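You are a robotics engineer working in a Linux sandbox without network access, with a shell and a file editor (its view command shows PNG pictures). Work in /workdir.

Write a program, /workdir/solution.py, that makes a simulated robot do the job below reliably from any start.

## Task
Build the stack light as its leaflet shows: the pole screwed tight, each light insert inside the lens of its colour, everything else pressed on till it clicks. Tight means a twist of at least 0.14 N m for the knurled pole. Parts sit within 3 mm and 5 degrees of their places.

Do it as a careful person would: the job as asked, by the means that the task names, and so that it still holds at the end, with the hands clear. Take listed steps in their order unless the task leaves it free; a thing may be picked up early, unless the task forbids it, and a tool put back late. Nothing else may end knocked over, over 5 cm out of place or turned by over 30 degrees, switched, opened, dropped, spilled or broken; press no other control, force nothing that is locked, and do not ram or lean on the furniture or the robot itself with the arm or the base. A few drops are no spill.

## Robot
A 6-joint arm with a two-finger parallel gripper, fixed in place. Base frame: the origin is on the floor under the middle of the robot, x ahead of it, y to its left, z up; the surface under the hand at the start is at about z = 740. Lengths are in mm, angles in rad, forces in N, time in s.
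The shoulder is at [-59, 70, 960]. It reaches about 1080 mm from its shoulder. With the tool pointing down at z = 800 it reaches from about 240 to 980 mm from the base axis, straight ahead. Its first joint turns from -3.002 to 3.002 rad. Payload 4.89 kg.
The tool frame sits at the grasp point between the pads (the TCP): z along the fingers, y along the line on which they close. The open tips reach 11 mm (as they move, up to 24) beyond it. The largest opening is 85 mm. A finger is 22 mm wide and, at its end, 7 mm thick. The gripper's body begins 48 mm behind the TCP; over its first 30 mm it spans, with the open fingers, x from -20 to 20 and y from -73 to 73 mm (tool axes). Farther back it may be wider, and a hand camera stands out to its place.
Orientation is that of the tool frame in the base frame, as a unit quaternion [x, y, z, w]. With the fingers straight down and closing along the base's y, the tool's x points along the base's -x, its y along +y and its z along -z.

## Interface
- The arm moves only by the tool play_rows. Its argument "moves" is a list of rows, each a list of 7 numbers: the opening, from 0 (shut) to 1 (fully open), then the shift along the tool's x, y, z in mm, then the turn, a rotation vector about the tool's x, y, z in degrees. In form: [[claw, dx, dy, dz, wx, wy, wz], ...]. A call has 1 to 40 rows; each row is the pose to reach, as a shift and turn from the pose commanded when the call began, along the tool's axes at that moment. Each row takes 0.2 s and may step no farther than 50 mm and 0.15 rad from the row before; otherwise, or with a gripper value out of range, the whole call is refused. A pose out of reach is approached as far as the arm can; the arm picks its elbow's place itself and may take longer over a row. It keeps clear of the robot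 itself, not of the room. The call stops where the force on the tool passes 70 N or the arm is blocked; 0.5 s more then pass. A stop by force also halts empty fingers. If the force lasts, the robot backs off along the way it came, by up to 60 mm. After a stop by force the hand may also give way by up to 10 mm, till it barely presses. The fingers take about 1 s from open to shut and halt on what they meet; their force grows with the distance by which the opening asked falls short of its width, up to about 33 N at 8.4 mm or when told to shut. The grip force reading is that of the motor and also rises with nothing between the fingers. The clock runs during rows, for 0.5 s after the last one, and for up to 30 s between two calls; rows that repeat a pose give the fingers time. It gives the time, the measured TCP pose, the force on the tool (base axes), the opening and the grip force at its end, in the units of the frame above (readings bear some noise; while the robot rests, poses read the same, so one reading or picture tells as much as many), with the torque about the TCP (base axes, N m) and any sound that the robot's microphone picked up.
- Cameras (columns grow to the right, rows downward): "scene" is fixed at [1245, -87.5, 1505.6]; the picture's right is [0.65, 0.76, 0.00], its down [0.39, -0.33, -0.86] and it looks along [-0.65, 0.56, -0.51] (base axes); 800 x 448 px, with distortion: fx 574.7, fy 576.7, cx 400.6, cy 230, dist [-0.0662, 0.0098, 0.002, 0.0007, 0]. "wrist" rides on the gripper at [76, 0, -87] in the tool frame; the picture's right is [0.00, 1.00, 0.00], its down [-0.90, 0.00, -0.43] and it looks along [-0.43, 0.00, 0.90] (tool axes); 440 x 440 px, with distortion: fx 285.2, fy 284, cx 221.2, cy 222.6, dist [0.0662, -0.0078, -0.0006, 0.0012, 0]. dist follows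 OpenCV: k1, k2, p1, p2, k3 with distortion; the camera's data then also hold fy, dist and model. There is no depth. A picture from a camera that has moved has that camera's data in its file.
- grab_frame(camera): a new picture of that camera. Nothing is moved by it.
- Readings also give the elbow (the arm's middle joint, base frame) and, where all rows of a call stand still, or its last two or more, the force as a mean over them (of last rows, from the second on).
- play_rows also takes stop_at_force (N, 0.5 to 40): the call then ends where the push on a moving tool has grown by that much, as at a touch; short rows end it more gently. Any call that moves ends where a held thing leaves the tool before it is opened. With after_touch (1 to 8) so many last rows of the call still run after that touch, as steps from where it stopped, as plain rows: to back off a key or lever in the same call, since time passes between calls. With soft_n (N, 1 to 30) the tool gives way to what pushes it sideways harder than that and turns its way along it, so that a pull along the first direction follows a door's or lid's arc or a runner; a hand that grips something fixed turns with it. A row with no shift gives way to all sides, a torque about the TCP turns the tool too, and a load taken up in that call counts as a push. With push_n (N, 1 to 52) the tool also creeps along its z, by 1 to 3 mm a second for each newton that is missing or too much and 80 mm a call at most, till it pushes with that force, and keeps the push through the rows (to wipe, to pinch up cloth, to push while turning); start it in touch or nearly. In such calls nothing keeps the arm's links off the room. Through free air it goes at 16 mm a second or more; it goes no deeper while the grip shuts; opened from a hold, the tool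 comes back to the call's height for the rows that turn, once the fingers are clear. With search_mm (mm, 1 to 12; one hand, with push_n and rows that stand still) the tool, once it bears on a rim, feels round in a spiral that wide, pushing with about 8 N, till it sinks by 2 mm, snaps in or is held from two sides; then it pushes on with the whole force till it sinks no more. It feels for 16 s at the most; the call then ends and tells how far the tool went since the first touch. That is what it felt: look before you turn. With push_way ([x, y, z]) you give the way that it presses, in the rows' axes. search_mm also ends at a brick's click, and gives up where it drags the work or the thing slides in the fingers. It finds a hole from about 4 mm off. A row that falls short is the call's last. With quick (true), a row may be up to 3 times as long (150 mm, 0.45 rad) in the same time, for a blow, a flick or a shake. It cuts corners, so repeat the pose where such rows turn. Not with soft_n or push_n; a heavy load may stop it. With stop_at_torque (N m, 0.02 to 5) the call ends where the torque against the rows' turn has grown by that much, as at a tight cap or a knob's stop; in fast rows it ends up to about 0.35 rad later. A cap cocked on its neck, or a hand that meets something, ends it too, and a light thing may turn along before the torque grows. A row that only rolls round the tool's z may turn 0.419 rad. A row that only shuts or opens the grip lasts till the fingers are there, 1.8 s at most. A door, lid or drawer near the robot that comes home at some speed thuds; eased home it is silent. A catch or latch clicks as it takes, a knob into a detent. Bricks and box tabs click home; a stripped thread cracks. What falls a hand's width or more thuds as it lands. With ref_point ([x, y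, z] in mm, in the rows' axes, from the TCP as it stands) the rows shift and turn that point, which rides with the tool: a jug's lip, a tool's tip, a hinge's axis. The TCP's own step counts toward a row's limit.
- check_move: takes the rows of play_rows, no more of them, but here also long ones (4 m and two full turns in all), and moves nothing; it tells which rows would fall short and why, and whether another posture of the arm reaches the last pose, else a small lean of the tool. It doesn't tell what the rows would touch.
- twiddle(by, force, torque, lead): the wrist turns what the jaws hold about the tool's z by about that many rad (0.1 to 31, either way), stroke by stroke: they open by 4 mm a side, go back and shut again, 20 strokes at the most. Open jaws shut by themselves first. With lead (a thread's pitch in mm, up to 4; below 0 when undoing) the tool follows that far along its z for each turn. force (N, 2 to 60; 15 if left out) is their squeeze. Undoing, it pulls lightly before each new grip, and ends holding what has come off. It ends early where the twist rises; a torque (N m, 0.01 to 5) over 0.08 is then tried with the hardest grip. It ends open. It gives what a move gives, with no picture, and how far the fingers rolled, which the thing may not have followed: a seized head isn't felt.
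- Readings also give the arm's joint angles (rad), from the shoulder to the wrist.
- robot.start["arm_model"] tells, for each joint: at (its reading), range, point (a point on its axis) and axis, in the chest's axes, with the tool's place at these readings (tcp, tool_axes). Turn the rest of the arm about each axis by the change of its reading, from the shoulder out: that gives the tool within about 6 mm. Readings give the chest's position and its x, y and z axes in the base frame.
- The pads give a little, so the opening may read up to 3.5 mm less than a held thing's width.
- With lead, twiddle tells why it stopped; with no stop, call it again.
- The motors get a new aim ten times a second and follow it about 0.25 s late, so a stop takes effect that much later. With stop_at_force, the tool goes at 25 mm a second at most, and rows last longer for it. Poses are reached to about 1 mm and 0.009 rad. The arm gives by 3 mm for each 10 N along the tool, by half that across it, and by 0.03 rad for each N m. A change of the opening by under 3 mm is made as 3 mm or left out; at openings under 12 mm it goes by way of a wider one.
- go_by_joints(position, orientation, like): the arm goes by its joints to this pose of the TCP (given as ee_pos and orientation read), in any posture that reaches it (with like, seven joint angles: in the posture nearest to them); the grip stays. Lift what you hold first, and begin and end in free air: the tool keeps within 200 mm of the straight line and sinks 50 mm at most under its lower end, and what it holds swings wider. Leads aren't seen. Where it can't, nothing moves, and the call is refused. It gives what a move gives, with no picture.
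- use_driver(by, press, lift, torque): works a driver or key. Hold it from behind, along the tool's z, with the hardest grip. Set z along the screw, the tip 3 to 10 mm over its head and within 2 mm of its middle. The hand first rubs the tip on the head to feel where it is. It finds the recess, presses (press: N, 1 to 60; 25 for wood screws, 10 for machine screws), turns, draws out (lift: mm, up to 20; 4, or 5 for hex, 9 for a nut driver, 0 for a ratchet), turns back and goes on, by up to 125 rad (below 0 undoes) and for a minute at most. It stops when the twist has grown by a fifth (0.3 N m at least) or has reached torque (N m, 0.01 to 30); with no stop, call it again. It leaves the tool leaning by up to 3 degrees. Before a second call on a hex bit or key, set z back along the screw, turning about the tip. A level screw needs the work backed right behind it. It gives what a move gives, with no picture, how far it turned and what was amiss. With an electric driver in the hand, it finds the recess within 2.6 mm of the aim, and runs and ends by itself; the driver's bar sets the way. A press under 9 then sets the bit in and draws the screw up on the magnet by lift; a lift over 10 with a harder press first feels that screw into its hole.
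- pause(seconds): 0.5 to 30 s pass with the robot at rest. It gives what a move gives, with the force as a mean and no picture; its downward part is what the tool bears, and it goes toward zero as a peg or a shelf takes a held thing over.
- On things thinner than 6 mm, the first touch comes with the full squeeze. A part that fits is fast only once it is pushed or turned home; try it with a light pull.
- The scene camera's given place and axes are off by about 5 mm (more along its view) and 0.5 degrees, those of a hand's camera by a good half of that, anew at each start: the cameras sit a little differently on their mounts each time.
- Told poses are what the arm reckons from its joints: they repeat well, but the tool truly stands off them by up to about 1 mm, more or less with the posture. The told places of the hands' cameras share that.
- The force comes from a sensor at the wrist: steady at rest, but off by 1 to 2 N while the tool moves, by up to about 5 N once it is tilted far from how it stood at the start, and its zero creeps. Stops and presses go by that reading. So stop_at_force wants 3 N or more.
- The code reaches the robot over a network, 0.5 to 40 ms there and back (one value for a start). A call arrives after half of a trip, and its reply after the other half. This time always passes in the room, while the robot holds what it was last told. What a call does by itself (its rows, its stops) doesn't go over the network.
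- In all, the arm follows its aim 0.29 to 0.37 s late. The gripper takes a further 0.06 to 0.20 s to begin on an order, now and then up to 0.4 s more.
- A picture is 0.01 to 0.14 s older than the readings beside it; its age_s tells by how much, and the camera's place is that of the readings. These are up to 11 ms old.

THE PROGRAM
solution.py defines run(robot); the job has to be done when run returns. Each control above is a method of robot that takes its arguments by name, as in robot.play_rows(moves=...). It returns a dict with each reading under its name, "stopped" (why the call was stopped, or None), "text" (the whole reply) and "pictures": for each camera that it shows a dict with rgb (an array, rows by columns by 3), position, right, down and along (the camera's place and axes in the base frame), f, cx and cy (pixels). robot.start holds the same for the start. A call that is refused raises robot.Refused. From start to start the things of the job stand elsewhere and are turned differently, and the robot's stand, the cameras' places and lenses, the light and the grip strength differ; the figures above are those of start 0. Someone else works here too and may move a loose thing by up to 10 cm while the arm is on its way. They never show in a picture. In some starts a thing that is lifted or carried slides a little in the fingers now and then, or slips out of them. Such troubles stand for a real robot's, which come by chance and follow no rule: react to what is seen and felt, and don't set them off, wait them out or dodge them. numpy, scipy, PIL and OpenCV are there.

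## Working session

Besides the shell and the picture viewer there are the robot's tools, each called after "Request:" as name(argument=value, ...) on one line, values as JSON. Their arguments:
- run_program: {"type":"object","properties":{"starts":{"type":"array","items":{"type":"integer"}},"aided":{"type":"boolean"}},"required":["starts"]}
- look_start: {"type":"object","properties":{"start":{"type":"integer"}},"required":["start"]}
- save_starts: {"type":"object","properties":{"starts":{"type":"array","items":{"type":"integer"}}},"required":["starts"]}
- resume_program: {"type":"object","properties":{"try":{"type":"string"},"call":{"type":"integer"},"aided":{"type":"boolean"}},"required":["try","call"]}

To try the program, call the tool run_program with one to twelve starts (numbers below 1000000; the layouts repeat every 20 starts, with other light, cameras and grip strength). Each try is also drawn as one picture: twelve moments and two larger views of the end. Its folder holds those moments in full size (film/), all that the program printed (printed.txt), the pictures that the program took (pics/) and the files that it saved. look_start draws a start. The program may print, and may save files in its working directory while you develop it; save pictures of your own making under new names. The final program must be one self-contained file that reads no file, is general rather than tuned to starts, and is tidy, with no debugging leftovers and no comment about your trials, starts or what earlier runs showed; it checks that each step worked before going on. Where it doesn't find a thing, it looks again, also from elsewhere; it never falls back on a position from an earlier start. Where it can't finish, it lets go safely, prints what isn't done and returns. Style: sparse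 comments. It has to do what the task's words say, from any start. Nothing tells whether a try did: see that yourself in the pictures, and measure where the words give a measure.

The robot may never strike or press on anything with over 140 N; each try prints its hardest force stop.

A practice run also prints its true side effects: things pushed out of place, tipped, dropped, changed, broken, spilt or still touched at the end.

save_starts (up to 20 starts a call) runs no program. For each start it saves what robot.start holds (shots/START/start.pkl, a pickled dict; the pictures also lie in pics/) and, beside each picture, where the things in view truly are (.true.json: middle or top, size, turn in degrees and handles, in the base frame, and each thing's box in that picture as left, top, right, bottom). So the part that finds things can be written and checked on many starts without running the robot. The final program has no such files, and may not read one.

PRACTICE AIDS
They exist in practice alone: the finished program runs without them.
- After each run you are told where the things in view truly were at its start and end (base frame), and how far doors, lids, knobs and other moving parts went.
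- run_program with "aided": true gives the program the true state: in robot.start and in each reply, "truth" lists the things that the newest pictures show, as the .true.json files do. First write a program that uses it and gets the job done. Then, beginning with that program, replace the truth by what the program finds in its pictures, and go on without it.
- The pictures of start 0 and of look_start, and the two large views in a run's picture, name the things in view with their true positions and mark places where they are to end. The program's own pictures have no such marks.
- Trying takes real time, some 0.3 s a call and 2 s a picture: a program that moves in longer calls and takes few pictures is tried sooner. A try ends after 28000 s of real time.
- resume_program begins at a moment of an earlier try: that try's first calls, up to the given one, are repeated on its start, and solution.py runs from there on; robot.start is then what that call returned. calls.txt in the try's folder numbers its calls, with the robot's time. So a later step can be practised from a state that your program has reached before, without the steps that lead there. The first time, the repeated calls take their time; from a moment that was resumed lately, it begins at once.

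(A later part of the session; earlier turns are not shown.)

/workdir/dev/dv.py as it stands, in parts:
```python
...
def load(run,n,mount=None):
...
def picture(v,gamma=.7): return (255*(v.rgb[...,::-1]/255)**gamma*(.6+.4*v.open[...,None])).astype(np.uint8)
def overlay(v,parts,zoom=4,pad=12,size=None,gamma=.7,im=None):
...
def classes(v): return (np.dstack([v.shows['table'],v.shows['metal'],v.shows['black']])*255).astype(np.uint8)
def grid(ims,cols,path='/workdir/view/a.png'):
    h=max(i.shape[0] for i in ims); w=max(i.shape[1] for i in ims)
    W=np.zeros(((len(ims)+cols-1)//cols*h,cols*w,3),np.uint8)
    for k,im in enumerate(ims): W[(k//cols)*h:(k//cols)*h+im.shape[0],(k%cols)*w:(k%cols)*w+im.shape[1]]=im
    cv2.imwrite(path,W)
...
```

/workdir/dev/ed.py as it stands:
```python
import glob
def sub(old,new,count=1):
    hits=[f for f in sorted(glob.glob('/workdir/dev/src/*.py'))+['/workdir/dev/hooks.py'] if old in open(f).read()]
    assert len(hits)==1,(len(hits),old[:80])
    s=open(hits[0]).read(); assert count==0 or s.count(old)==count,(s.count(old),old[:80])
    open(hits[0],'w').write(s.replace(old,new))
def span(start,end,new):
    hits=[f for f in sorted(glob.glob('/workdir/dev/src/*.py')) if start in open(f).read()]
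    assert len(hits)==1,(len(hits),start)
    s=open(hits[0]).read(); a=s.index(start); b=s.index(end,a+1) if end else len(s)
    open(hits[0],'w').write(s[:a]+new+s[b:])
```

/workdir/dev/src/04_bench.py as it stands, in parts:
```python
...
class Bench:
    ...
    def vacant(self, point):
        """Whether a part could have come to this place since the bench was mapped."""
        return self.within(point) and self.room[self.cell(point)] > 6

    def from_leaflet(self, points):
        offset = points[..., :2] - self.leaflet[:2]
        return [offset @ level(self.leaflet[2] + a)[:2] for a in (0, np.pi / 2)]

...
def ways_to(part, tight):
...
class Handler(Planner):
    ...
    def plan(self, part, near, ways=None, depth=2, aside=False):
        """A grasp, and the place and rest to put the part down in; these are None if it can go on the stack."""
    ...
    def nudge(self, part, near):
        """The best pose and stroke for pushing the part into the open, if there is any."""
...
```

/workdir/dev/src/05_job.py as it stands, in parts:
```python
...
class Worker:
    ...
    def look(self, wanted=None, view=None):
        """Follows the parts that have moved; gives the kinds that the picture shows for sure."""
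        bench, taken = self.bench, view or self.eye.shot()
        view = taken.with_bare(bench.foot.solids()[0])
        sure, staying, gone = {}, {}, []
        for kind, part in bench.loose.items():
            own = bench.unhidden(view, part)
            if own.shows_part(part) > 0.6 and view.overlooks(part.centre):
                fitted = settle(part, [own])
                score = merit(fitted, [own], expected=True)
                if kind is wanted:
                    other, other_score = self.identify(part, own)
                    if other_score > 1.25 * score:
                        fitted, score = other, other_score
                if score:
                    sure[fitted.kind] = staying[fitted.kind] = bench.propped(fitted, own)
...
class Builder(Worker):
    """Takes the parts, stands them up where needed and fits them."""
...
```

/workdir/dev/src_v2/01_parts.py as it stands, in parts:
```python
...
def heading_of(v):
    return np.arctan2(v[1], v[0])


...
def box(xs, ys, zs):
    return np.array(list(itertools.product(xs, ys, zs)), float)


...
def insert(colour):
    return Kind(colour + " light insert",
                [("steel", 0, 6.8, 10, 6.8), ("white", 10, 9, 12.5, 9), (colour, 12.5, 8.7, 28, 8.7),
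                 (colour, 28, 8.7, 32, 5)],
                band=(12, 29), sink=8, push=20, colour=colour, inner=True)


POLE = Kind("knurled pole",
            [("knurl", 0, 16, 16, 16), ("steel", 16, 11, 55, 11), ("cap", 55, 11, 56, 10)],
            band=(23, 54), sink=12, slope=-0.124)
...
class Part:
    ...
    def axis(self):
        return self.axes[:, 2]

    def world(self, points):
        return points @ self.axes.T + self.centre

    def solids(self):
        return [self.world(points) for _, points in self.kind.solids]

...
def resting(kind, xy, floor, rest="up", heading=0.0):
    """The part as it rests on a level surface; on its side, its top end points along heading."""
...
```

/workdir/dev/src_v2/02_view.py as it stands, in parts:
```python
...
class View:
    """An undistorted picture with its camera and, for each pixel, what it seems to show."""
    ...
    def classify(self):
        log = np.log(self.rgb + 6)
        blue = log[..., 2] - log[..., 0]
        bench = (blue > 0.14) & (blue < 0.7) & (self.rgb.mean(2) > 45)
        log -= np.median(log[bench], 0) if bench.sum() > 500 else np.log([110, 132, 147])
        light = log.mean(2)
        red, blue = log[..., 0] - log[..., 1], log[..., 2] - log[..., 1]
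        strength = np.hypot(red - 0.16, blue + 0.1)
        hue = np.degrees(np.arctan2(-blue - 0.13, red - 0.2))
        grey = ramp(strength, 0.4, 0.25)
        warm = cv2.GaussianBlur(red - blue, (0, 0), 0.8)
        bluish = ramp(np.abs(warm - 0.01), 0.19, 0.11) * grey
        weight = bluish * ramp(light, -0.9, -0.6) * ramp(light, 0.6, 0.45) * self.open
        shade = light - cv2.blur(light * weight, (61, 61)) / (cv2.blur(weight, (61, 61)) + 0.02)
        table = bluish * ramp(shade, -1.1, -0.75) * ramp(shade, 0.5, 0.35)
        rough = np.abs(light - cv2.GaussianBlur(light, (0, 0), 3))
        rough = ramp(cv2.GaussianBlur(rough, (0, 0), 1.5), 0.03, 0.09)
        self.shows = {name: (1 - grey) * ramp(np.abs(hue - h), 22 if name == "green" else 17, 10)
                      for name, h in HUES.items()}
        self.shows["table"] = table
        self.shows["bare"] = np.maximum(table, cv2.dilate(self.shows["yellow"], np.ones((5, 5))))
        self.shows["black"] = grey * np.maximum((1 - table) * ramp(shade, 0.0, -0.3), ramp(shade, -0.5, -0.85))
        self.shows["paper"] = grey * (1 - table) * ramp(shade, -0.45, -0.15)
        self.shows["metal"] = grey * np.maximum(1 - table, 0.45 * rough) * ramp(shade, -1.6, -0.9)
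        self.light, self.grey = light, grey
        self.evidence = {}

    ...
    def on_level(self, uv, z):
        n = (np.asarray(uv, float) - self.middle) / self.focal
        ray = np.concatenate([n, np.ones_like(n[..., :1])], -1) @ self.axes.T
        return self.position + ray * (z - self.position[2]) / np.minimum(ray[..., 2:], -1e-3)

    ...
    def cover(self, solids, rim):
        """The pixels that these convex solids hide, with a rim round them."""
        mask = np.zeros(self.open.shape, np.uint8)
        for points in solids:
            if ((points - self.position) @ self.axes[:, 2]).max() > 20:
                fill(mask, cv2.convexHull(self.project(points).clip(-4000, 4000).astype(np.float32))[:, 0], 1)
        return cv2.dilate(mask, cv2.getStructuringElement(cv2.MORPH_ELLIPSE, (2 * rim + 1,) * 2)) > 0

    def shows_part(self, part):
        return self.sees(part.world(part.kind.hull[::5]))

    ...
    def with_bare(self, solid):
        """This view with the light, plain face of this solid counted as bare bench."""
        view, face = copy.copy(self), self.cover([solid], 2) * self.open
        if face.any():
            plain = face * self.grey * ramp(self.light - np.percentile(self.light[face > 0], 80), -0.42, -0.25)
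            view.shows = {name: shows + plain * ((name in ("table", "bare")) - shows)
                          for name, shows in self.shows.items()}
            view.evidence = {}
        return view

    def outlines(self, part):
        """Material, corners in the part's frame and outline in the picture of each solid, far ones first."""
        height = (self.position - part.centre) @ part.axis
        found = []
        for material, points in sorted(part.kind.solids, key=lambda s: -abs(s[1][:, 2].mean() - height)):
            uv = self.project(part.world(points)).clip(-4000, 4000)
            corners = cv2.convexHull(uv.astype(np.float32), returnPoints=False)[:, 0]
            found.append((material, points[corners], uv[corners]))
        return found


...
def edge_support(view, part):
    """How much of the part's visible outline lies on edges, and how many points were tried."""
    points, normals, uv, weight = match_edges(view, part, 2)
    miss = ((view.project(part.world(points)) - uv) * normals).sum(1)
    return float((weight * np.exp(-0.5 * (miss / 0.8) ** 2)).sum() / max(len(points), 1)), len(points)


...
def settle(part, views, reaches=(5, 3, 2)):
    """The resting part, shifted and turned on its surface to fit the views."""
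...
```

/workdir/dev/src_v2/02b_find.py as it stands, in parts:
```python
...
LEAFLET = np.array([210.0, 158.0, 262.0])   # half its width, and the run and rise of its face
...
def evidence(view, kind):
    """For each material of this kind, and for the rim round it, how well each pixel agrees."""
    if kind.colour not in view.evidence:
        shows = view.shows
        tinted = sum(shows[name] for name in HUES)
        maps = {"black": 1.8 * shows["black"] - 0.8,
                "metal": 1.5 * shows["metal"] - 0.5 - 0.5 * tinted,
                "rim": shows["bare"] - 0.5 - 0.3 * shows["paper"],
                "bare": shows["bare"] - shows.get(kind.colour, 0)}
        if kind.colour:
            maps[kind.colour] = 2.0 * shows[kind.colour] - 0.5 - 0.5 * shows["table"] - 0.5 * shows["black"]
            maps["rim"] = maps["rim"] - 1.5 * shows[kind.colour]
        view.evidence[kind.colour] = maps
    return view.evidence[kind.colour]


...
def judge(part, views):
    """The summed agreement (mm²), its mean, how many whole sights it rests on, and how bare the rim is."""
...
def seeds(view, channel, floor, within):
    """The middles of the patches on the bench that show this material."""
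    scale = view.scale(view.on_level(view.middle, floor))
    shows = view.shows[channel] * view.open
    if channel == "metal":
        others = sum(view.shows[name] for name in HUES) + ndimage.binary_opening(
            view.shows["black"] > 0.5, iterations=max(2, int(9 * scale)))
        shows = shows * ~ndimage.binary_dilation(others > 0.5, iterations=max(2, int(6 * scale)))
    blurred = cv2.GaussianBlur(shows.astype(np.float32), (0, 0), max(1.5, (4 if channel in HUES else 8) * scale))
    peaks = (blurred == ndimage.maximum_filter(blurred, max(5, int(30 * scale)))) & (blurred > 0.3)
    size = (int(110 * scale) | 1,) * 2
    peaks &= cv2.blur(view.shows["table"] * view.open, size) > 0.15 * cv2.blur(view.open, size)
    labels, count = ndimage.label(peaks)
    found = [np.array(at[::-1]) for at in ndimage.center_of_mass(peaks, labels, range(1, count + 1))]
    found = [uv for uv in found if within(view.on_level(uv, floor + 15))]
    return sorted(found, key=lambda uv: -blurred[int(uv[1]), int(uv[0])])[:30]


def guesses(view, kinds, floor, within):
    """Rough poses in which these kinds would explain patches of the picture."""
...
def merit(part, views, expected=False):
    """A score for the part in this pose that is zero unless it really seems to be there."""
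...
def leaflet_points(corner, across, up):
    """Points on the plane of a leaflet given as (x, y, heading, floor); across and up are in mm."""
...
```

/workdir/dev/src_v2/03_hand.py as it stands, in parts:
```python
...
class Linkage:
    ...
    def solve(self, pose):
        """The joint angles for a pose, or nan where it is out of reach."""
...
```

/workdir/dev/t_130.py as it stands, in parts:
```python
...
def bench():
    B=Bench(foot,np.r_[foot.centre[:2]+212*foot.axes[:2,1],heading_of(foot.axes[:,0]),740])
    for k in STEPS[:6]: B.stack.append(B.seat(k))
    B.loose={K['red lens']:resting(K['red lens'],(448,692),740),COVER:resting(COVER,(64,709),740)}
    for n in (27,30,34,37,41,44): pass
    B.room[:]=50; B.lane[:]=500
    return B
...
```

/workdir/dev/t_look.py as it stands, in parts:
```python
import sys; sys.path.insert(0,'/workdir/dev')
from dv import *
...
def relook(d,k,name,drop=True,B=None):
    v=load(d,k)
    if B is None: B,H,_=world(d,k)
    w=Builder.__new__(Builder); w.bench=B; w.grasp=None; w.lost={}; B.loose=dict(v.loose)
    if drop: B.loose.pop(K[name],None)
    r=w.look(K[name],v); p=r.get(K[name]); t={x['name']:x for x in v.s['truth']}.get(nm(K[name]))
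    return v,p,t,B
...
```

```bash
cd /workdir; grep -v "^   #.*rows\|miss" runs/033_start86/log.txt | sed -n '28,75p' | cut -c1-170; echo; grep -n "#60[0-9]\|#61[0-9]\|#62[0-9]\|#63[0-5]\|check_hold" runs/033_start88/log.txt | awk -F: '$1>1000' | grep -v "shot\|:check_hold" | cut -c1-210 | sed -n '1,60p' | grep -A40 -B3 "#607"
```

```text
  = look <green lens up [432.7 760.8 766. ] h0 err [-0.3  0.8  0. ] tilt 0> <red lens up [464.  630.5 766. ] h0 err [-1.   0.5  0. ] tilt 0> <orange lens up [171.2 619.1 
look knurled pole
   #56 shot 16
  = look <green lens up [432.5 761.  766. ] h0 err [-0.5  1.   0. ] tilt 0> <red lens up [464.2 630.7 766. ] h0 err [-0.8  0.7  0. ] tilt 0> <terminal base up [230.  536.
look knurled pole
   #60 shot 17
  = look <orange lens up [171.1 619.4 766. ] h0 err [-0.9 -0.6  0. ] tilt 0> <terminal base up [228.8 536.6 761. ] h0 err [-1.2 -0.4  0. ] tilt 0> <green light insert sid
look knurled pole
   #63 shot 18
  = look <red lens up [464.4 630.8 766. ] h0 err [-0.6  0.8  0. ] tilt 0> <orange lens up [171.1 619.4 766. ] h0 err [-0.9 -0.6  0. ] tilt 0> <terminal base up [228.8 536
look knurled pole
   #67 shot 19
  = look <green lens up [432.4 761.1 766. ] h0 err [-0.6  1.1  0. ] tilt 0> <red lens up [464.  630.9 766. ] h0 err [-1.   0.9  0. ] tilt 0> <terminal base up [229.9 536.
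look knurled pole
   #71 shot 20
  = look <red lens up [464.6 630.2 766. ] h0 err [-0.4  0.2  0. ] tilt 0> <orange lens up [171.  619.3 766. ] h0 err [-1.  -0.7  0. ] tilt 0> <terminal base up [228.5 536
survey
   #75 shot 21
   #78 shot 22
   #81 shot 23
   #84 shot 24
   #87 shot 25
   #90 shot 26
  = survey (V, V, V, V, V, V) <green lens up [432.6 760.3 766. ] h0 err [-0.4  0.3  0. ] tilt 0> <red lens up [464.  630.6 766. ] h0 err [-1.   0.6  0. ] tilt 0> <orange 
look knurled pole V
  = look <red lens up [464.1 631.4 766. ] h0 err [-0.9  1.4  0. ] tilt 0> <green light insert side [219.7 731.9 749. ] h157 err [-2.3  0.9  0. ] tilt 90> <red light inser
look knurled pole V
  = look <orange lens up [171.9 620.  766. ] h0 err [-0.1  0.   0. ] tilt 0> <top cover up [ 91.5 652.8 748.5] h0 err [-0.5 -0.2  0.5] tilt 0> <terminal base up [229.5 53
look knurled pole V
  = look <orange lens up [171.9 619.4 766. ] h0 err [-0.1 -0.6  0. ] tilt 0> <top cover up [ 91.6 652.8 748.5] h0 err [-0.4 -0.2  0.5] tilt 0> <green light insert side [2
look knurled pole V
  = look <green lens up [432.7 760.2 766. ] h0 err [-0.3  0.2  0. ] tilt 0> <red lens up [464.2 630.4 766. ] h0 err [-0.8  0.4  0. ] tilt 0> <orange lens up [171.3 618.8 
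look knurled pole V
  = look <green lens up [432.1 760.5 766. ] h0 err [-0.9  0.5  0. ] tilt 0> <red lens up [463.6 630.2 766. ] h0 err [-1.4  0.2  0. ] tilt 0> <orange light insert side [60
look knurled pole V
  = look <orange lens up [169.9 620.5 766. ] h0 err [-2.1  0.5  0. ] tilt 0> <orange light insert side [605.1 618.7 749. ] h-32 err [0.1 0.7 0. ] tilt 90>  [0.6s]
survey
   #94 shot 27
   #97 shot 28
   #100 shot 29
   #103 shot 30
   #106 shot 31
   #109 shot 32
  = survey (V, V, V, V, V, V) <green lens up [431.8 760.7 766. ] h0 err [-1.2  0.7  0. ] tilt 0> <red lens up [463.4 630.6 766. ] h0 err [-1.6  0.6  0. ] tilt 0> <orange 
look knurled pole V
  = look <green lens up [432.5 761.8 766. ] h0 err [-0.5  1.8  0. ] tilt 0> <terminal base up [228.3 536.8 761. ] h0 err [-1.7 -0.2  0. ] tilt 0> <red light insert side [
look knurled pole V
  = look <top cover up [ 90.9 652.5 748.5] h0 err [-1.1 -0.5  0.5] tilt 0> <terminal base up [228.2 535.5 761. ] h0 err [-1.8 -1.5  0. ] tilt 0>  [0.2s]

1079:   #603 rows7  t 1310.3 p [ 411.3  533.8 1030.2] F [-0.5 -0.8 -1.2] M [0.09, -0.06, -0.02] w 45.5 35.5  
1080:   #604 rows6  t 1312.2 p [ 370.1  674.5 1021.6] F [-0.5 -0.9 -0.8] M [0.13, -0.09, -0.01] w 45.5 36.1  
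1083:  = check_hold (V, True) [0.4 0.  7.5] upright 0.0 err [0.1 0.4 0. ] tilt 0 [0.2s]
1084:   #607 rows2  t 1314.6 p [ 370.8  674.7 1021.7] F [-0.5 -0.9 -0.9] M [0.15, -0.06, -0.02] w 45.5 36.5  
1086:   #608 rows15 {'stop_at_force': 5} t 1318.2 p [370.7 674.8 966. ] F [-1.2 -0.7 -0.5] M [0.1, -0.15, 0.0] w 45.2 36.2  
1088:   #609 rows13 {'stop_at_force': 4} t 1320.4 p [370.8 674.8 960.8] F [-0.7 -1.   0.4] M [0.09, -0.07, 0.0] w 45.2 36.0 stopped in row 8: the force on the tool changed by as much as was aske {'stopped in ro
1090:   #610 rows9 {'stop_at_force': 5} t 1321.7 p [370.8 674.8 960.8] F [-0.7 -0.9  0. ] M [0.09, -0.09, 0.01] w 45.2 36.4 stopped in row 4: the force on the tool changed by as much as was aske {'stopped in ro
1092:   #611 rows8 {'push_n': 8, 'search_mm': 4} t 1328.9 p [370.5 672.7 961. ] F [-1.5 -1.1  6.9] M [0.1, -0.1, 0.0] w 45.2 35.9 stopped in row 8: it sank and bears again, or is held from two sides;  {'the too
1093:   #612 rows8 {'push_n': 1} t 1331.2 p [370.7 673.1 961.1] F [-0.7  0.1  1. ] M [0.1, -0.07, 0.0] w 45.2 36.4  {'heard': 'snap'}
1095:   #613 rows1  t 1332.5 p [370.4 672.9 959.6] F [-0.6 -0.4  0.4] M [0.09, -0.04, -0.02] w 59.2 0.0  {'heard': 'snap'}
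1096:   #614 rows7  t 1334.5 p [ 370.4  673.  1020.1] F [-0.5 -0.6 -1. ] M [0.06, -0.07, -0.01] w 59.2 0.0  
1098:   #615 rows2 {'stop_at_force': 5} t 1335.6 p [ 370.4  674.5 1021. ] F [-1.  -0.8 -1.1] M [0.13, -0.12, -0.02] w 59.2 0.1  
1100:   #616 rows1  t 1337.5 p [ 370.5  674.5 1020.9] F [-0.8 -0.9 -0.9] M [0.14, -0.11, -0.02] w 0.0 27.7  
1101:   #617 rows6 {'stop_at_force': 5} t 1339.3 p [ 370.7  674.7 1004. ] F [-0.7 -0.3 -0.2] M [0.04, -0.07, 0.0] w 0.0 27.8  
1103:   #618 rows11 {'stop_at_force': 4} t 1341.5 p [370.6 674.9 997.8] F [-0.5 -0.2  1.1] M [0.02, -0.06, -0.02] w 0.0 28.5 stopped in row 8: the force on the tool changed by as much as was aske {'stopped in r
1105:   #619 rows8 {'push_n': 30} t 1343.8 p [371.  675.5 996.3] F [-1.8 -1.6 23.6] M [-0.03, 0.05, 0.0] w 0.0 27.5  {'heard': 'snap'}
1106:   #620 rows8 {'push_n': 1} t 1346.0 p [370.5 674.9 996.5] F [-1.  -0.8  5.4] M [0.05, -0.1, -0.01] w 0.0 27.6  
1107:   #621 rows4  t 1347.5 p [ 370.2  674.7 1025.4] F [-1.  -0.7 -1.1] M [0.12, -0.15, -0.01] w 0.0 27.6  
1108:   #622 rows7 {'stop_at_force': 5} t 1349.6 p [ 370.2  674.9 1004.4] F [-1.3 -0.3  0.1] M [0.04, -0.18, 0.02] w 0.0 27.8  
1110:   #623 rows11 {'stop_at_force': 4} t 1351.8 p [370.  675.  996.4] F [-0.6 -0.8  0.5] M [0.08, -0.07, -0.03] w 0.0 28.1 stopped in row 8: the force on the tool changed by as much as was aske {'stopped in r
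1112:   #624 rows8 {'push_n': 44} t 1354.1 p [370.2 675.5 996. ] F [-2.4 -3.4 33.3] M [-0.16, 0.2, -0.03] w 0.0 27.6  {'heard': 'pop'}
1113:   #625 rows8 {'push_n': 1} t 1356.4 p [370.  674.9 996.2] F [-1.1 -1.1  8.4] M [0.06, -0.07, -0.03] w 0.0 28.1  {'heard': 'snap'}
1114:   #626 rows5  t 1358.0 p [ 369.9  674.6 1025.8] F [-0.8 -0.4 -1. ] M [0.04, -0.12, -0.02] w 0.0 28.3  
1120:   #627 rows1  t 1360.9 p [ 369.9  674.7 1025.7] F [-0.8 -0.4 -1. ] M [0.02, -0.11, -0.02] w 60.5 0.2  
1121:   #628 rows7  t 1363.0 p [ 177.1  747.1 1029.8] F [-0.5 -0.9 -0.3] M [0.14, -0.08, -0.02] w 60.5 0.1  
1122:   #629 rows7  t 1365.1 p [176.6 746.5 839.5] F [-0.6 -0.3 -0.3] M [0.04, -0.09, -0.01] w 60.5 0.0  
1128:   #632 rows2  t 1367.7 p [177.6 745.8 821. ] F [-1.1 -0.6 -0.3] M [0.06, -0.14, -0.02] w 60.5 0.1  
1129:   #633 rows14 {'stop_at_force': 5} t 1371.2 p [177.9 746.3 764.3] F [-1.  -0.8  0.2] M [0.11, -0.15, 0.0] w 60.5 0.1  
1131:   #634 rows1  t 1373.3 p [177.9 746.3 764.4] F [-0.6 -0.8  0.2] M [0.07, -0.08, 0.0] w 46.1 36.6  
1132:   #635 rows7  t 1375.0 p [177.5 745.5 834.9] F [-0.6 -0.7 -0.8] M [0.11, -0.06, -0.01] w 24.8 0.9 stopped in row 6: the held thing left the tool; the commanded pose is  {'stopped in row 6': 'the held thin
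1185:  = check_hold (V, True) [-0.6  0.  15.9] upright 0.3 err [-0.   0.5  0.3] tilt 0 [0.2s]
```

```bash
cd /workdir; cat > /tmp/t4.py <<'E'
import sys; sys.path.insert(0,'/workdir/dev')
from t_look import *
d='/workdir/runs/033_start86'; B,H,_=world(d,14); ims=[]
for k in range(15,39):
    v=load(d,k); t={x['name']:x for x in v.s['truth'] or []}.get('knurled pole')
    if not t: continue
    c=np.array(t['centre'],float)
    best=max((settle(resting(POLE,c,B.floor,'side',h),[v],(3,2)) for h in np.arange(0,6.28,.26)),key=lambda p:judge(p,[v])[1]+edge_support(v,p)[0])
    if v.shows_part(best)<.5: continue
    sd=[uv for uv in seeds(v,'metal',B.floor,lambda p:True) if np.linalg.norm(v.on_level(uv,754)-c)<40]
    print(k,c,'share,sights,bare',np.round(judge(best,[v])[1:],2),'edge %.2f'%edge_support(v,best)[0],round(merit(best,[v])),'seeds',len(sd),'vacant',B.vacant(c),'back %.0f'%B.from_leaflet(c)[1])
    ims+=[overlay(v,[best],pad=30,size=240),overlay(v,[best],pad=30,size=240,im=classes(v))]
grid(ims[:24],6)
E
python /tmp/t4.py
```

```text
15 [347. 807. 754.] share,sights,bare [0.63 0.65 0.62] edge 0.69 0 seeds 0 vacant True back -25
16 [347. 807. 754.] share,sights,bare [0.62 1.   0.58] edge 0.62 0 seeds 1 vacant True back -25
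17 [347. 807. 754.] share,sights,bare [0.61 1.   0.67] edge 0.56 0 seeds 0 vacant True back -25
18 [347. 807. 754.] share,sights,bare [0.68 1.   0.71] edge 0.51 0 seeds 0 vacant True back -25
19 [347. 807. 754.] share,sights,bare [0.56 1.   0.45] edge 0.63 0 seeds 0 vacant True back -25
20 [347. 807. 754.] share,sights,bare [0.54 1.   0.62] edge 0.60 0 seeds 0 vacant True back -25
24 [347. 807. 754.] share,sights,bare [0.81 1.   0.79] edge 0.62 0 seeds 0 vacant True back -25
25 [347. 807. 754.] share,sights,bare [0.73 1.   0.78] edge 0.60 0 seeds 1 vacant True back -25
30 [347. 807. 754.] share,sights,bare [0.65 1.   0.7 ] edge 0.58 0 seeds 0 vacant True back -25
33 [347. 807. 754.] share,sights,bare [0.56 1.   0.5 ] edge 0.54 0 seeds 0 vacant True back -25
35 [347. 807. 754.] share,sights,bare [0.51 1.   0.57] edge 0.60 0 seeds 0 vacant True back -25
36 [347. 807. 754.] share,sights,bare [0.58 1.   0.57] edge 0.50 0 seeds 1 vacant True back -25
37 [347. 807. 754.] share,sights,bare [0.51 1.   0.57] edge 0.62 0 seeds 0 vacant True back -25
```

View /workdir/view/a.png

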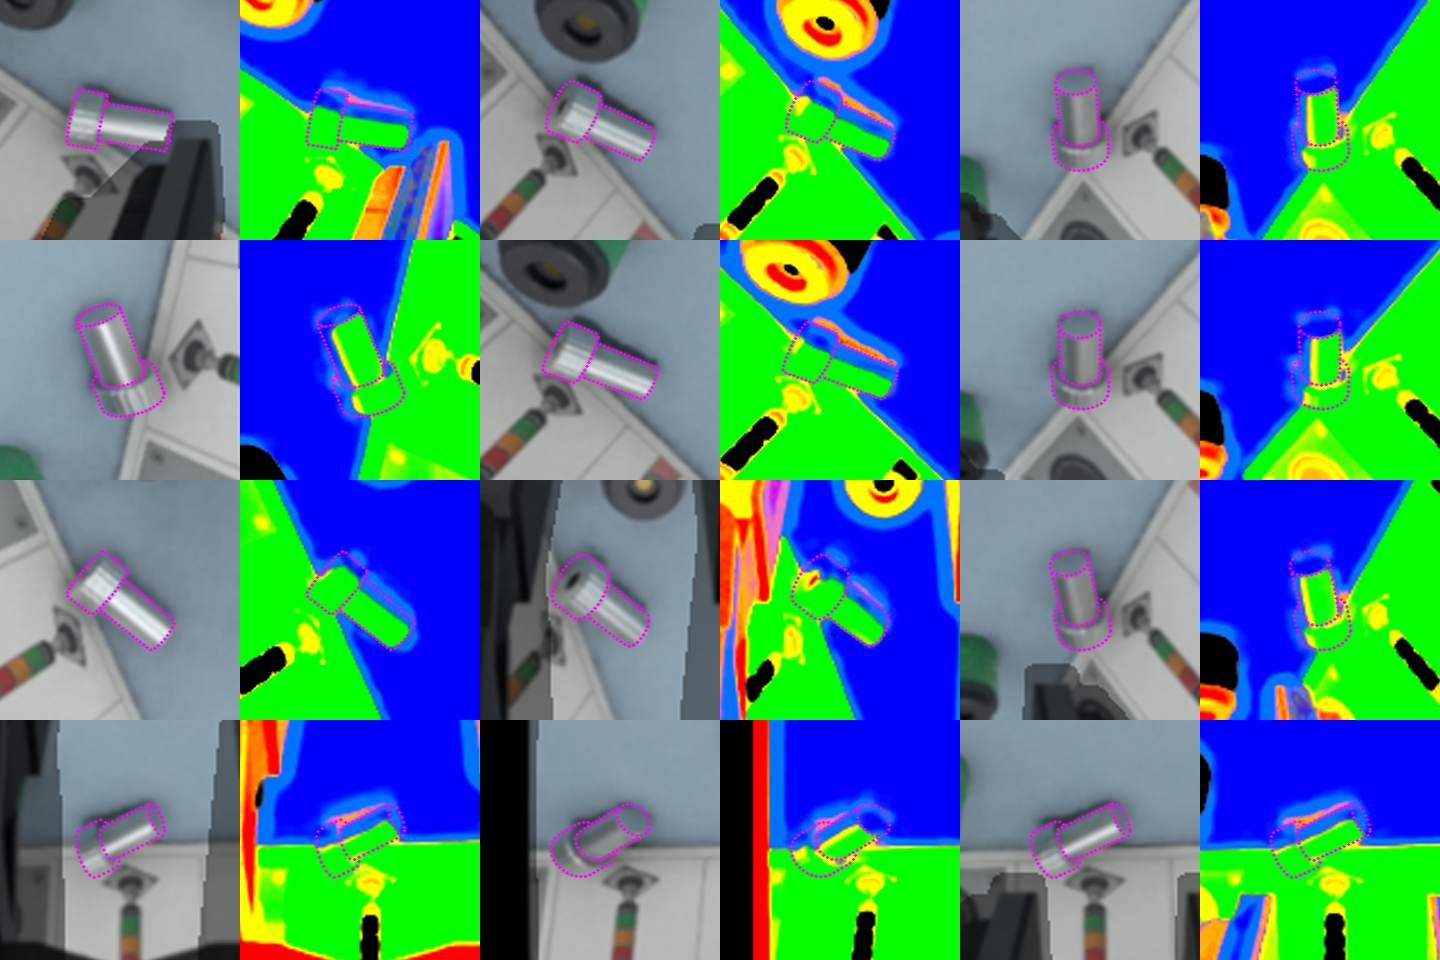

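```bash
cd /workdir; python - <<'E'
import sys; sys.path.insert(0,'dev')
from ed import *
sub('''        view = taken.with_bare(bench.foot.solids()[0])
''','''        view = taken.with_bare(bench.foot.solids()[0])
        if wanted is POLE:      # it is as light as the paper
            view = view.with_bare(leaflet_points(bench.leaflet, LEAFLET[0] * np.array([-1, 1, 1, -1]),
                                                 np.array([0, 0, 120, 120])))
''')
E
cat > /tmp/t5.py <<'E'
import sys; sys.path.insert(0,'/workdir/dev')
from t_look import *
d='/workdir/runs/033_start86'; B,H,_=world(d,14); B.note=lambda v:None
for k in (15,16,17,18,19,20,24,25,30,33,35,36,37):
    v,p,t,_=relook(d,k,'knurled pole',B=B); txt='-'
    if p:
        near=H.linkage.solve(v.tool); pl=H.plan(p,near) or H.plan(p,near,ways_to(p,True))
        txt=f'{p.rest} {p.centre-t["centre"]} h{np.degrees(heading_of(p.axis)):.0f} plan {pl and pl[0].way} nudge {not pl and bool(H.nudge(p,near))}'
    print(k,txt)
E
python /tmp/t5.py
```

```text
15 -
16 side [ 8.14 -4.69  0.39] h5 plan Way(swing=np.float64(1.5707963267948966), tilt=0.0, play=14.0, margin=3.0, aside=0.0) nudge False
17 -
18 -
19 -
20 -
24 -
25 -
30 -
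33 -
35 -
36 -
37 side [-19.65  21.82   0.39] h-113 plan None nudge True
```

```bash
cd /workdir; python - <<'E'
import sys; sys.path.insert(0,'dev')
from ed import *
sub('''            view.shows = {name: shows + plain * ((name in ("table", "bare")) - shows)
                          for name, shows in self.shows.items()}
''','''            counts = {"table": 1, "bare": 1, "metal": 0.33}      # it speaks neither for nor against metal
            view.shows = {name: shows + plain * (counts.get(name, 0) - shows) for name, shows in self.shows.items()}
''')
E
python /tmp/t5.py; cat > /tmp/t6.py <<'E'
import sys; sys.path.insert(0,'/workdir/dev')
from t_look import *
d='/workdir/runs/033_start86'; B,H,_=world(d,14); c=np.array([347,807,754.]); ims=[]
face=leaflet_points(B.leaflet, LEAFLET[0] * np.array([-1, 1, 1, -1]), np.array([0, 0, 120, 120]))
for k in (16,17,18,19,20,24,25,30,33,35,36,37):
    v=load(d,k).with_bare(face)
    best=settle(resting(POLE,c,B.floor,'side',np.radians(-27)),[v],(3,2))
    best=max((settle(resting(POLE,c,B.floor,'side',h),[v],(3,2)) for h in np.arange(0,6.28,.26)),key=lambda p:judge(p,[v])[1]+edge_support(v,p)[0])
    g=[q for q in guesses(v,[POLE],B.floor,B.within) if np.linalg.norm(q.centre-c)<45]
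    print(k,round(np.degrees(heading_of(best.axis))),np.round(judge(best,[v])[1:],2),'edge %.2f'%edge_support(v,best)[0],round(merit(best,[v])),[(q.rest,(q.centre-c)[:2].round().tolist(),round(np.degrees(heading_of(q.axis))),round(merit(settle(q,[v],(4,3,2)),[v]))) for q in g if q.rest=='side'])
    ims+=[overlay(v,[best],pad=30,size=200,im=classes(v))]
grid(ims,6)
E
python /tmp/t6.py
```

```text
15 side [  12.82 -174.24    6.39] h91 plan Way(swing=np.float64(1.5707963267948966), tilt=0.0, play=14.0, margin=3.0, aside=0.0) nudge False
16 -
17 side [ -73.6  -191.67    6.39] h90 plan Way(swing=np.float64(4.71238898038469), tilt=0.0, play=14.0, margin=3.0, aside=0.0) nudge False
18 down [ -70.25 -198.7    20.  ] h0 plan Way(swing=np.float64(0.2617993877991494), tilt=-0.68, play=14.0, margin=3.0, aside=0.0) nudge False
19 -
20 -
24 -
25 -
30 side [ -74.62 -180.54    6.39] h89 plan Way(swing=np.float64(4.71238898038469), tilt=0.0, play=14.0, margin=3.0, aside=0.0) nudge False
33 -
35 -
36 -
37 side [-19.82  21.86   0.39] h-115 plan None nudge True
16 -150 [0.47 1.   0.66] edge 0.62 0 [('side', [-4.0, 13.0], -141, 0), ('side', [3.0, 30.0], -13, 0), ('side', [-3.0, 9.0], -129, 0), ('side', [-12.0, 19.0], 103, 0)]
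17 -151 [0.62 1.   0.85] edge 0.56 960 [('side', [2.0, 27.0], 77, 0), ('side', [-1.0, 21.0], -103, 0)]
18 -151 [0.6  1.   0.87] edge 0.51 1002 [('side', [-2.0, 22.0], 77, 0), ('side', [-5.0, 17.0], -103, 0)]
19 -151 [0.34 1.   0.53] edge 0.63 0 [('side', [10.0, 31.0], -13, 0), ('side', [-7.0, 15.0], -141, 0), ('side', [-16.0, 19.0], -103, 0), ('side', [-18.0, 26.0], 90, 0)]
20 -149 [0.58 1.   0.85] edge 0.60 0 [('side', [1.0, 30.0], 77, 0), ('side', [-0.0, 24.0], -103, 0)]
24 -151 [0.78 1.   0.81] edge 0.62 0 []
25 -150 [0.72 1.   0.82] edge 0.60 0 [('side', [-1.0, 6.0], -141, 0), ('side', [2.0, 6.0], 64, 0)]
30 -150 [0.68 1.   0.86] edge 0.58 1048 [('side', [2.0, 23.0], 77, 0), ('side', [-1.0, 17.0], -103, 0)]
33 -88 [0.48 1.   0.77] edge 0.38 0 []
35 -150 [0.55 1.   0.81] edge 0.60 0 [('side', [2.0, 33.0], 77, 0), ('side', [-2.0, 14.0], -90, 0)]
36 -152 [0.41 1.   0.72] edge 0.50 0 [('side', [-9.0, 25.0], -103, 0), ('side', [-9.0, 33.0], 77, 0)]
37 -147 [0.28 1.   0.67] edge 0.62 0 [('side', [-20.0, 24.0], -103, 1081), ('side', [-20.0, 29.0], 77, 0), ('side', [2.0, 37.0], -39, 0)]
```

```bash
cd /workdir; python - <<'E'
import sys; sys.path.insert(0,'dev')
from ed import *
sub('''            counts = {"table": 1, "bare": 1, "metal": 0.33}      # it speaks neither for nor against metal
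            view.shows = {name: shows + plain * (counts.get(name, 0) - shows) for name, shows in self.shows.items()}
''','''            view.shows = {name: shows + plain * ((name in ("table", "bare")) - shows)
                          for name, shows in self.shows.items()}
''')
sub('''        if wanted is POLE:      # it is as light as the paper
            view = view.with_bare(leaflet_points(bench.leaflet, LEAFLET[0] * np.array([-1, 1, 1, -1]),
                                                 np.array([0, 0, 120, 120])))
''','')
E
sed -i 's/v=load(d,k).with_bare(face)/v0=load(d,k); v=v0.without([face],3)/; s/best=max((settle(resting(POLE,c,B.floor,.side.,h),\[v\],(3,2)).*/best=settle(resting(POLE,c,B.floor,"side",np.radians(-150)),[v0],(3,2))/; s/round(merit(settle(q,\[v\],(4,3,2)),\[v\])))/(lambda r:((r.centre-c)[:2].round().tolist(),round(np.degrees(heading_of(r.axis))),round(edge_support(v0,r)[0],2)))(settle(q,[v0],(4,3,2))))/' /tmp/t6.py; python /tmp/t6.py
```

```text
16 -150 [0.55 0.7  0.84] edge 0.77 0 [('side', [8.0, -6.0], 13, ([8.0, -4.0], 10, 0.39)), ('side', [1.0, -6.0], 180, ([2.0, -6.0], 179, 0.34))]
17 -151 [0.56 0.75 1.  ] edge 0.42 0 [('side', [17.0, 12.0], 26, ([15.0, 8.0], 24, 0.45)), ('side', [13.0, 10.0], -154, ([16.0, 12.0], -151, 0.32))]
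18 -151 [0.68 0.76 1.  ] edge 0.50 0 [('side', [3.0, 5.0], -154, ([1.0, 2.0], -151, 0.45)), ('side', [8.0, 6.0], 26, ([8.0, 6.0], 26, 0.38))]
19 -151 [0.44 0.67 0.69] edge 0.81 0 [('side', [7.0, -10.0], 26, ([6.0, -8.0], 31, 0.45)), ('side', [2.0, -9.0], 180, ([5.0, -11.0], 175, 0.35))]
20 -148 [0.41 0.69 1.  ] edge 0.51 0 [('side', [13.0, 23.0], 51, ([15.0, 23.0], 47, 0.39)), ('side', [15.0, 13.0], -154, ([19.0, 14.0], -149, 0.36))]
24 -151 [0.85 0.81 1.  ] edge 0.69 1248 [('side', [-2.0, -1.0], 39, ([-3.0, -1.0], 33, 0.51)), ('side', [-3.0, 1.0], -141, ([-2.0, 2.0], -140, 0.48))]
25 -150 [0.74 0.78 1.  ] edge 0.70 0 [('side', [2.0, 3.0], 51, ([2.0, 2.0], 51, 0.31)), ('side', [-2.0, 3.0], -141, ([-2.0, 2.0], -143, 0.43))]
30 -150 [0.66 0.77 1.  ] edge 0.60 0 [('side', [17.0, 10.0], 26, ([14.0, 8.0], 22, 0.43)), ('side', [11.0, 8.0], -154, ([7.0, 5.0], -151, 0.43))]
33 -148 [0.35 0.48 0.91] edge 0.57 0 [('side', [4.0, -6.0], 51, ([6.0, -11.0], 46, 0.45)), ('side', [0.0, -11.0], -167, ([0.0, -11.0], -169, 0.47))]
35 -151 [0.35 0.65 1.  ] edge 0.49 0 [('side', [14.0, 4.0], 39, ([12.0, 6.0], 34, 0.45)), ('side', [-3.0, -5.0], -141, ([-2.0, -2.0], -146, 0.58))]
36 -151 [0.51 0.61 0.95] edge 0.58 0 [('side', [4.0, -7.0], 39, ([3.0, -6.0], 41, 0.39)), ('side', [-1.0, -11.0], -167, ([2.0, -11.0], -168, 0.4))]
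37 -148 [0.55 0.67 1.  ] edge 0.47 0 [('side', [8.0, -13.0], 39, ([9.0, -12.0], 49, 0.44)), ('side', [5.0, -13.0], -167, ([3.0, -7.0], -157, 0.64))]
```

```bash
cd /workdir; cp -r dev/src /tmp/src_keep; python - <<'E'
import sys; sys.path.insert(0,'dev')
from ed import *
sub('''    def outlines(self, part):
''','''    def with_blank(self, solid):
        """This view with only the edges in front of this solid counting for or against a part."""
        view = copy.copy(self)
        view.blank, view.evidence = self.cover([solid], 3), {}
        return view

    def outlines(self, part):
''')
sub('''        self.light, self.grey = light, grey
''','''        self.light, self.grey, self.blank = light, grey, np.zeros(light.shape, bool)
''')
sub('''        view.evidence[kind.colour] = maps
''','''        view.evidence[kind.colour] = {name: np.where(view.blank, np.float32(name == "bare"), agrees)
                                      for name, agrees in maps.items()}
''')
sub('''    shows = view.shows[channel] * view.open
''','''    shows = view.shows[channel] * view.open * ~view.blank
''')
sub('''        view = taken.with_bare(bench.foot.solids()[0])
''','''        view = taken.with_bare(bench.foot.solids()[0])
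        if wanted is POLE:      # it is as light as the leaflet
            view = view.with_blank(leaflet_points(bench.leaflet, *box([-LEAFLET[0], LEAFLET[0]], [0, 120], [0]).T[:2]))
''')
E
python /tmp/t5.py
```

```text
15 side [ 0.03 -2.65  0.39] h14 plan Way(swing=np.float64(1.5707963267948966), tilt=0.0, play=14.0, margin=3.0, aside=0.0) nudge False
16 side [ 8.01 -3.17  0.39] h21 plan Way(swing=np.float64(1.5707963267948966), tilt=0.0, play=14.0, margin=3.0, aside=0.0) nudge False
17 side [15.07  8.43  0.39] h24 plan Way(swing=np.float64(4.45238898038469), tilt=0.3, play=8.0, margin=0.5, aside=0) nudge False
18 side [0.54 2.26 0.39] h-151 plan Way(swing=np.float64(3.141592653589793), tilt=-0.68, play=8.0, margin=0.5, aside=0) nudge False
19 side [ 6.51 -5.39  0.39] h20 plan Way(swing=np.float64(1.5707963267948966), tilt=0.0, play=14.0, margin=3.0, aside=0.0) nudge False
20 side [14.97 23.43  0.39] h47 plan None nudge True
24 side [-3.48 -1.32  0.39] h33 plan Way(swing=np.float64(1.5707963267948966), tilt=-0.68, play=14.0, margin=3.0, aside=0.0) nudge False
25 side [-1.88  2.15  0.39] h-143 plan Way(swing=np.float64(3.141592653589793), tilt=-0.68, play=14.0, margin=3.0, aside=0.0) nudge False
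30 side [14.36  8.    0.39] h22 plan Way(swing=np.float64(4.45238898038469), tilt=0.3, play=8.0, margin=0.5, aside=0) nudge False
33 -
35 -
36 side [ 2.91 -5.98  0.39] h41 plan Way(swing=np.float64(4.71238898038469), tilt=0.57, play=14.0, margin=3.0, aside=0.0) nudge False
37 side [ 3.34 -6.28  0.39] h-154 plan Way(swing=np.float64(3.141592653589793), tilt=-0.68, play=14.0, margin=3.0, aside=0.0) nudge False
```

```bash
cd /workdir; cat > /tmp/t7.py <<'E'
import sys; sys.path.insert(0,'/workdir/dev')
from t_look import *
d='/workdir/runs/033_start86'; B,H,_=world(d,14); B.note=lambda v:None; c=np.array([347,807,754.])
face=leaflet_points(B.leaflet, *box([-LEAFLET[0], LEAFLET[0]], [0, 120], [0]).T[:2])
for k in (15,16,17,18,19,20,24,25,30,33,35,36,37):
    v,p,t,_=relook(d,k,'knurled pole',B=B); v=v.with_blank(face)
    true=settle(resting(POLE,c,B.floor,'side',np.radians(-150)),[v],(3,2))
    f=lambda q:f'{merit(q,[v]):5.0f} sh {judge(q,[v])[1]:.2f} e {edge_support(v,q)[0]:.2f}'
    out=''
    if p:
        alts=[settle(resting(POLE,p.centre+s*p.axis,B.floor,'side',heading_of(p.axis)+a+b),[v],(4,3,2)) for s in (-14,-7,0,7,14) for a in (0,np.pi) for b in (-.2,0,.2)]
        q=max(alts,key=lambda q:merit(q,[v])); out=f'{f(p)} | wide {(q.centre-c)[:2].round()} h{np.degrees(heading_of(q.axis)):.0f} {f(q)}'
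    print(k,'true',f(true),'| found',out)
E
python /tmp/t7.py
```

```text
15 true     0 sh 0.42 e 0.69 | found   625 sh 0.52 e 0.53 | wide [-0. -2.] h12   643 sh 0.52 e 0.55
16 true   615 sh 0.35 e 0.62 | found   600 sh 0.42 e 0.44 | wide [ 4. -4.] h-153   676 sh 0.38 e 0.61
17 true   573 sh 0.37 e 0.56 | found   566 sh 0.44 e 0.46 | wide [15.  8.] h23   576 sh 0.44 e 0.46
18 true   820 sh 0.49 e 0.51 | found   766 sh 0.49 e 0.45 | wide [-2.  1.] h-151   814 sh 0.49 e 0.51
19 true     0 sh 0.25 e 0.63 | found   568 sh 0.36 e 0.49 | wide [ 4. -4.] h-150   582 sh 0.32 e 0.61
20 true   383 sh 0.23 e 0.60 | found   317 sh 0.27 e 0.39 | wide [ 9. 15.] h53   356 sh 0.28 e 0.47
24 true  1175 sh 0.71 e 0.62 | found  1028 sh 0.72 e 0.51 | wide [-1.  0.] h-151  1180 sh 0.71 e 0.63
25 true  1046 sh 0.58 e 0.60 | found   873 sh 0.58 e 0.43 | wide [-0.  1.] h-150  1048 sh 0.58 e 0.60
30 true   725 sh 0.47 e 0.58 | found   676 sh 0.55 e 0.44 | wide [-2.  1.] h-150   719 sh 0.47 e 0.57
33 true     0 sh 0.12 e 0.55 | found 
35 true     0 sh 0.16 e 0.60 | found 
36 true   342 sh 0.23 e 0.49 | found   374 sh 0.29 e 0.39 | wide [ 0. -7.] h-152   457 sh 0.27 e 0.61
37 true   521 sh 0.30 e 0.59 | found   587 sh 0.31 e 0.67 | wide [ 3. -6.] h-154   585 sh 0.31 e 0.67
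```

```bash
cd /workdir; cat > dev/t_blank.py <<'E'
import sys; sys.path.insert(0,'/workdir/dev')
from t_look import *
from multiprocessing import Pool
wb=View.with_blank
def one(d):
    try: B,H,_=world(d,14)
    except Exception as e: return f'{d} {e}'
    B.note=lambda v:None; out=[]; n=0
    for k in range(3,40):
        if not glob.glob(f'{d}/shot{k:03d}.pkl'): break
        v=load(d,k,load(d,14).s['mount'])
        if v.s['stack']: break
        if v.s['cam']!='wrist' or v.held: continue
        known=dict(v.loose or load(d,14).loose); res=[]
        for f in (lambda s,solid:s, wb):
            View.with_blank=f; w=Builder.__new__(Builder); w.bench=B; w.grasp=None; w.lost={}; B.stack=[]
            B.loose={a:b for a,b in known.items() if a is not POLE}; res.append(w.look(POLE,v))
        n+=1
        for kind in {*res[0],*res[1]}:
            a,b=res[0].get(kind),res[1].get(kind)
            if (a is None)!=(b is None) or a and (np.linalg.norm(a.centre-b.centre)>1.5 or a.axis@b.axis<.99):
                ref=known.get(kind); s=lambda p:p and (p.rest,ref and round(np.linalg.norm(p.centre-ref.centre),1),ref and round(p.axis@ref.axis,2))
                out.append(f'   {k} {kind.name}: old {s(a)} new {s(b)}'.replace('np.float64',''))
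    return f'{d[5:]} {n}\n'+'\n'.join(out)
with Pool(2) as P:
    for o in P.imap(one,sorted(sum((glob.glob(a) for a in sys.argv[1:]),[]))): print(o.strip(),flush=True)
E
time python dev/t_blank.py 'runs/022_*' 'runs/025_*' 'runs/029_*' 2>&1 | tail -70
```

```text
022_start50 13
022_start51 14
022_start52 13
022_start53 13
   14 knurled pole: old None new ('side', (22.7), (1.0))
022_start54 15
022_start55 13
022_start56 14
022_start57 13
022_start58 14
022_start59 14
022_start60 15
022_start61 16
025_start100 15
025_start101 16
025_start102 13
025_start103 17
025_start104 13
025_start105 15
025_start106 14
025_start107 14
025_start108 15
025_start109 13
025_start110 13
025_start111 16
029_start77 24
029_start79 16
029_start81 18
029_start82 20
029_start83 21
029_start84 16
real	5m37.696s
user	10m59.011s
sys	0m3.425s
```

```bash
cd /workdir; cat > /tmp/t8.py <<'E'
import sys; sys.path.insert(0,'/workdir/dev')
from t_look import *
d='/workdir/runs/022_start53'; B,H,_=world(d,14); B.note=lambda v:None
v,p,t,_=relook(d,14,'knurled pole',B=B); print(p.centre,t and t['centre'],v.loose[POLE].centre, B.from_leaflet(p.centre))
v,q,t,_=relook(d,14,'knurled pole',drop=False,B=B); print(q and q.centre)
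grid([overlay(v,[p],pad=60,size=400),picture(v)],2)
E
python /tmp/t8.py
```

```text
[401.55 845.74 754.39] [401.0, 824.0, 754.0] [400.59 823.04 754.39] [np.float64(32.92127387869841), np.float64(-78.78779300471292)]
[400.76 823.92 754.39]
```

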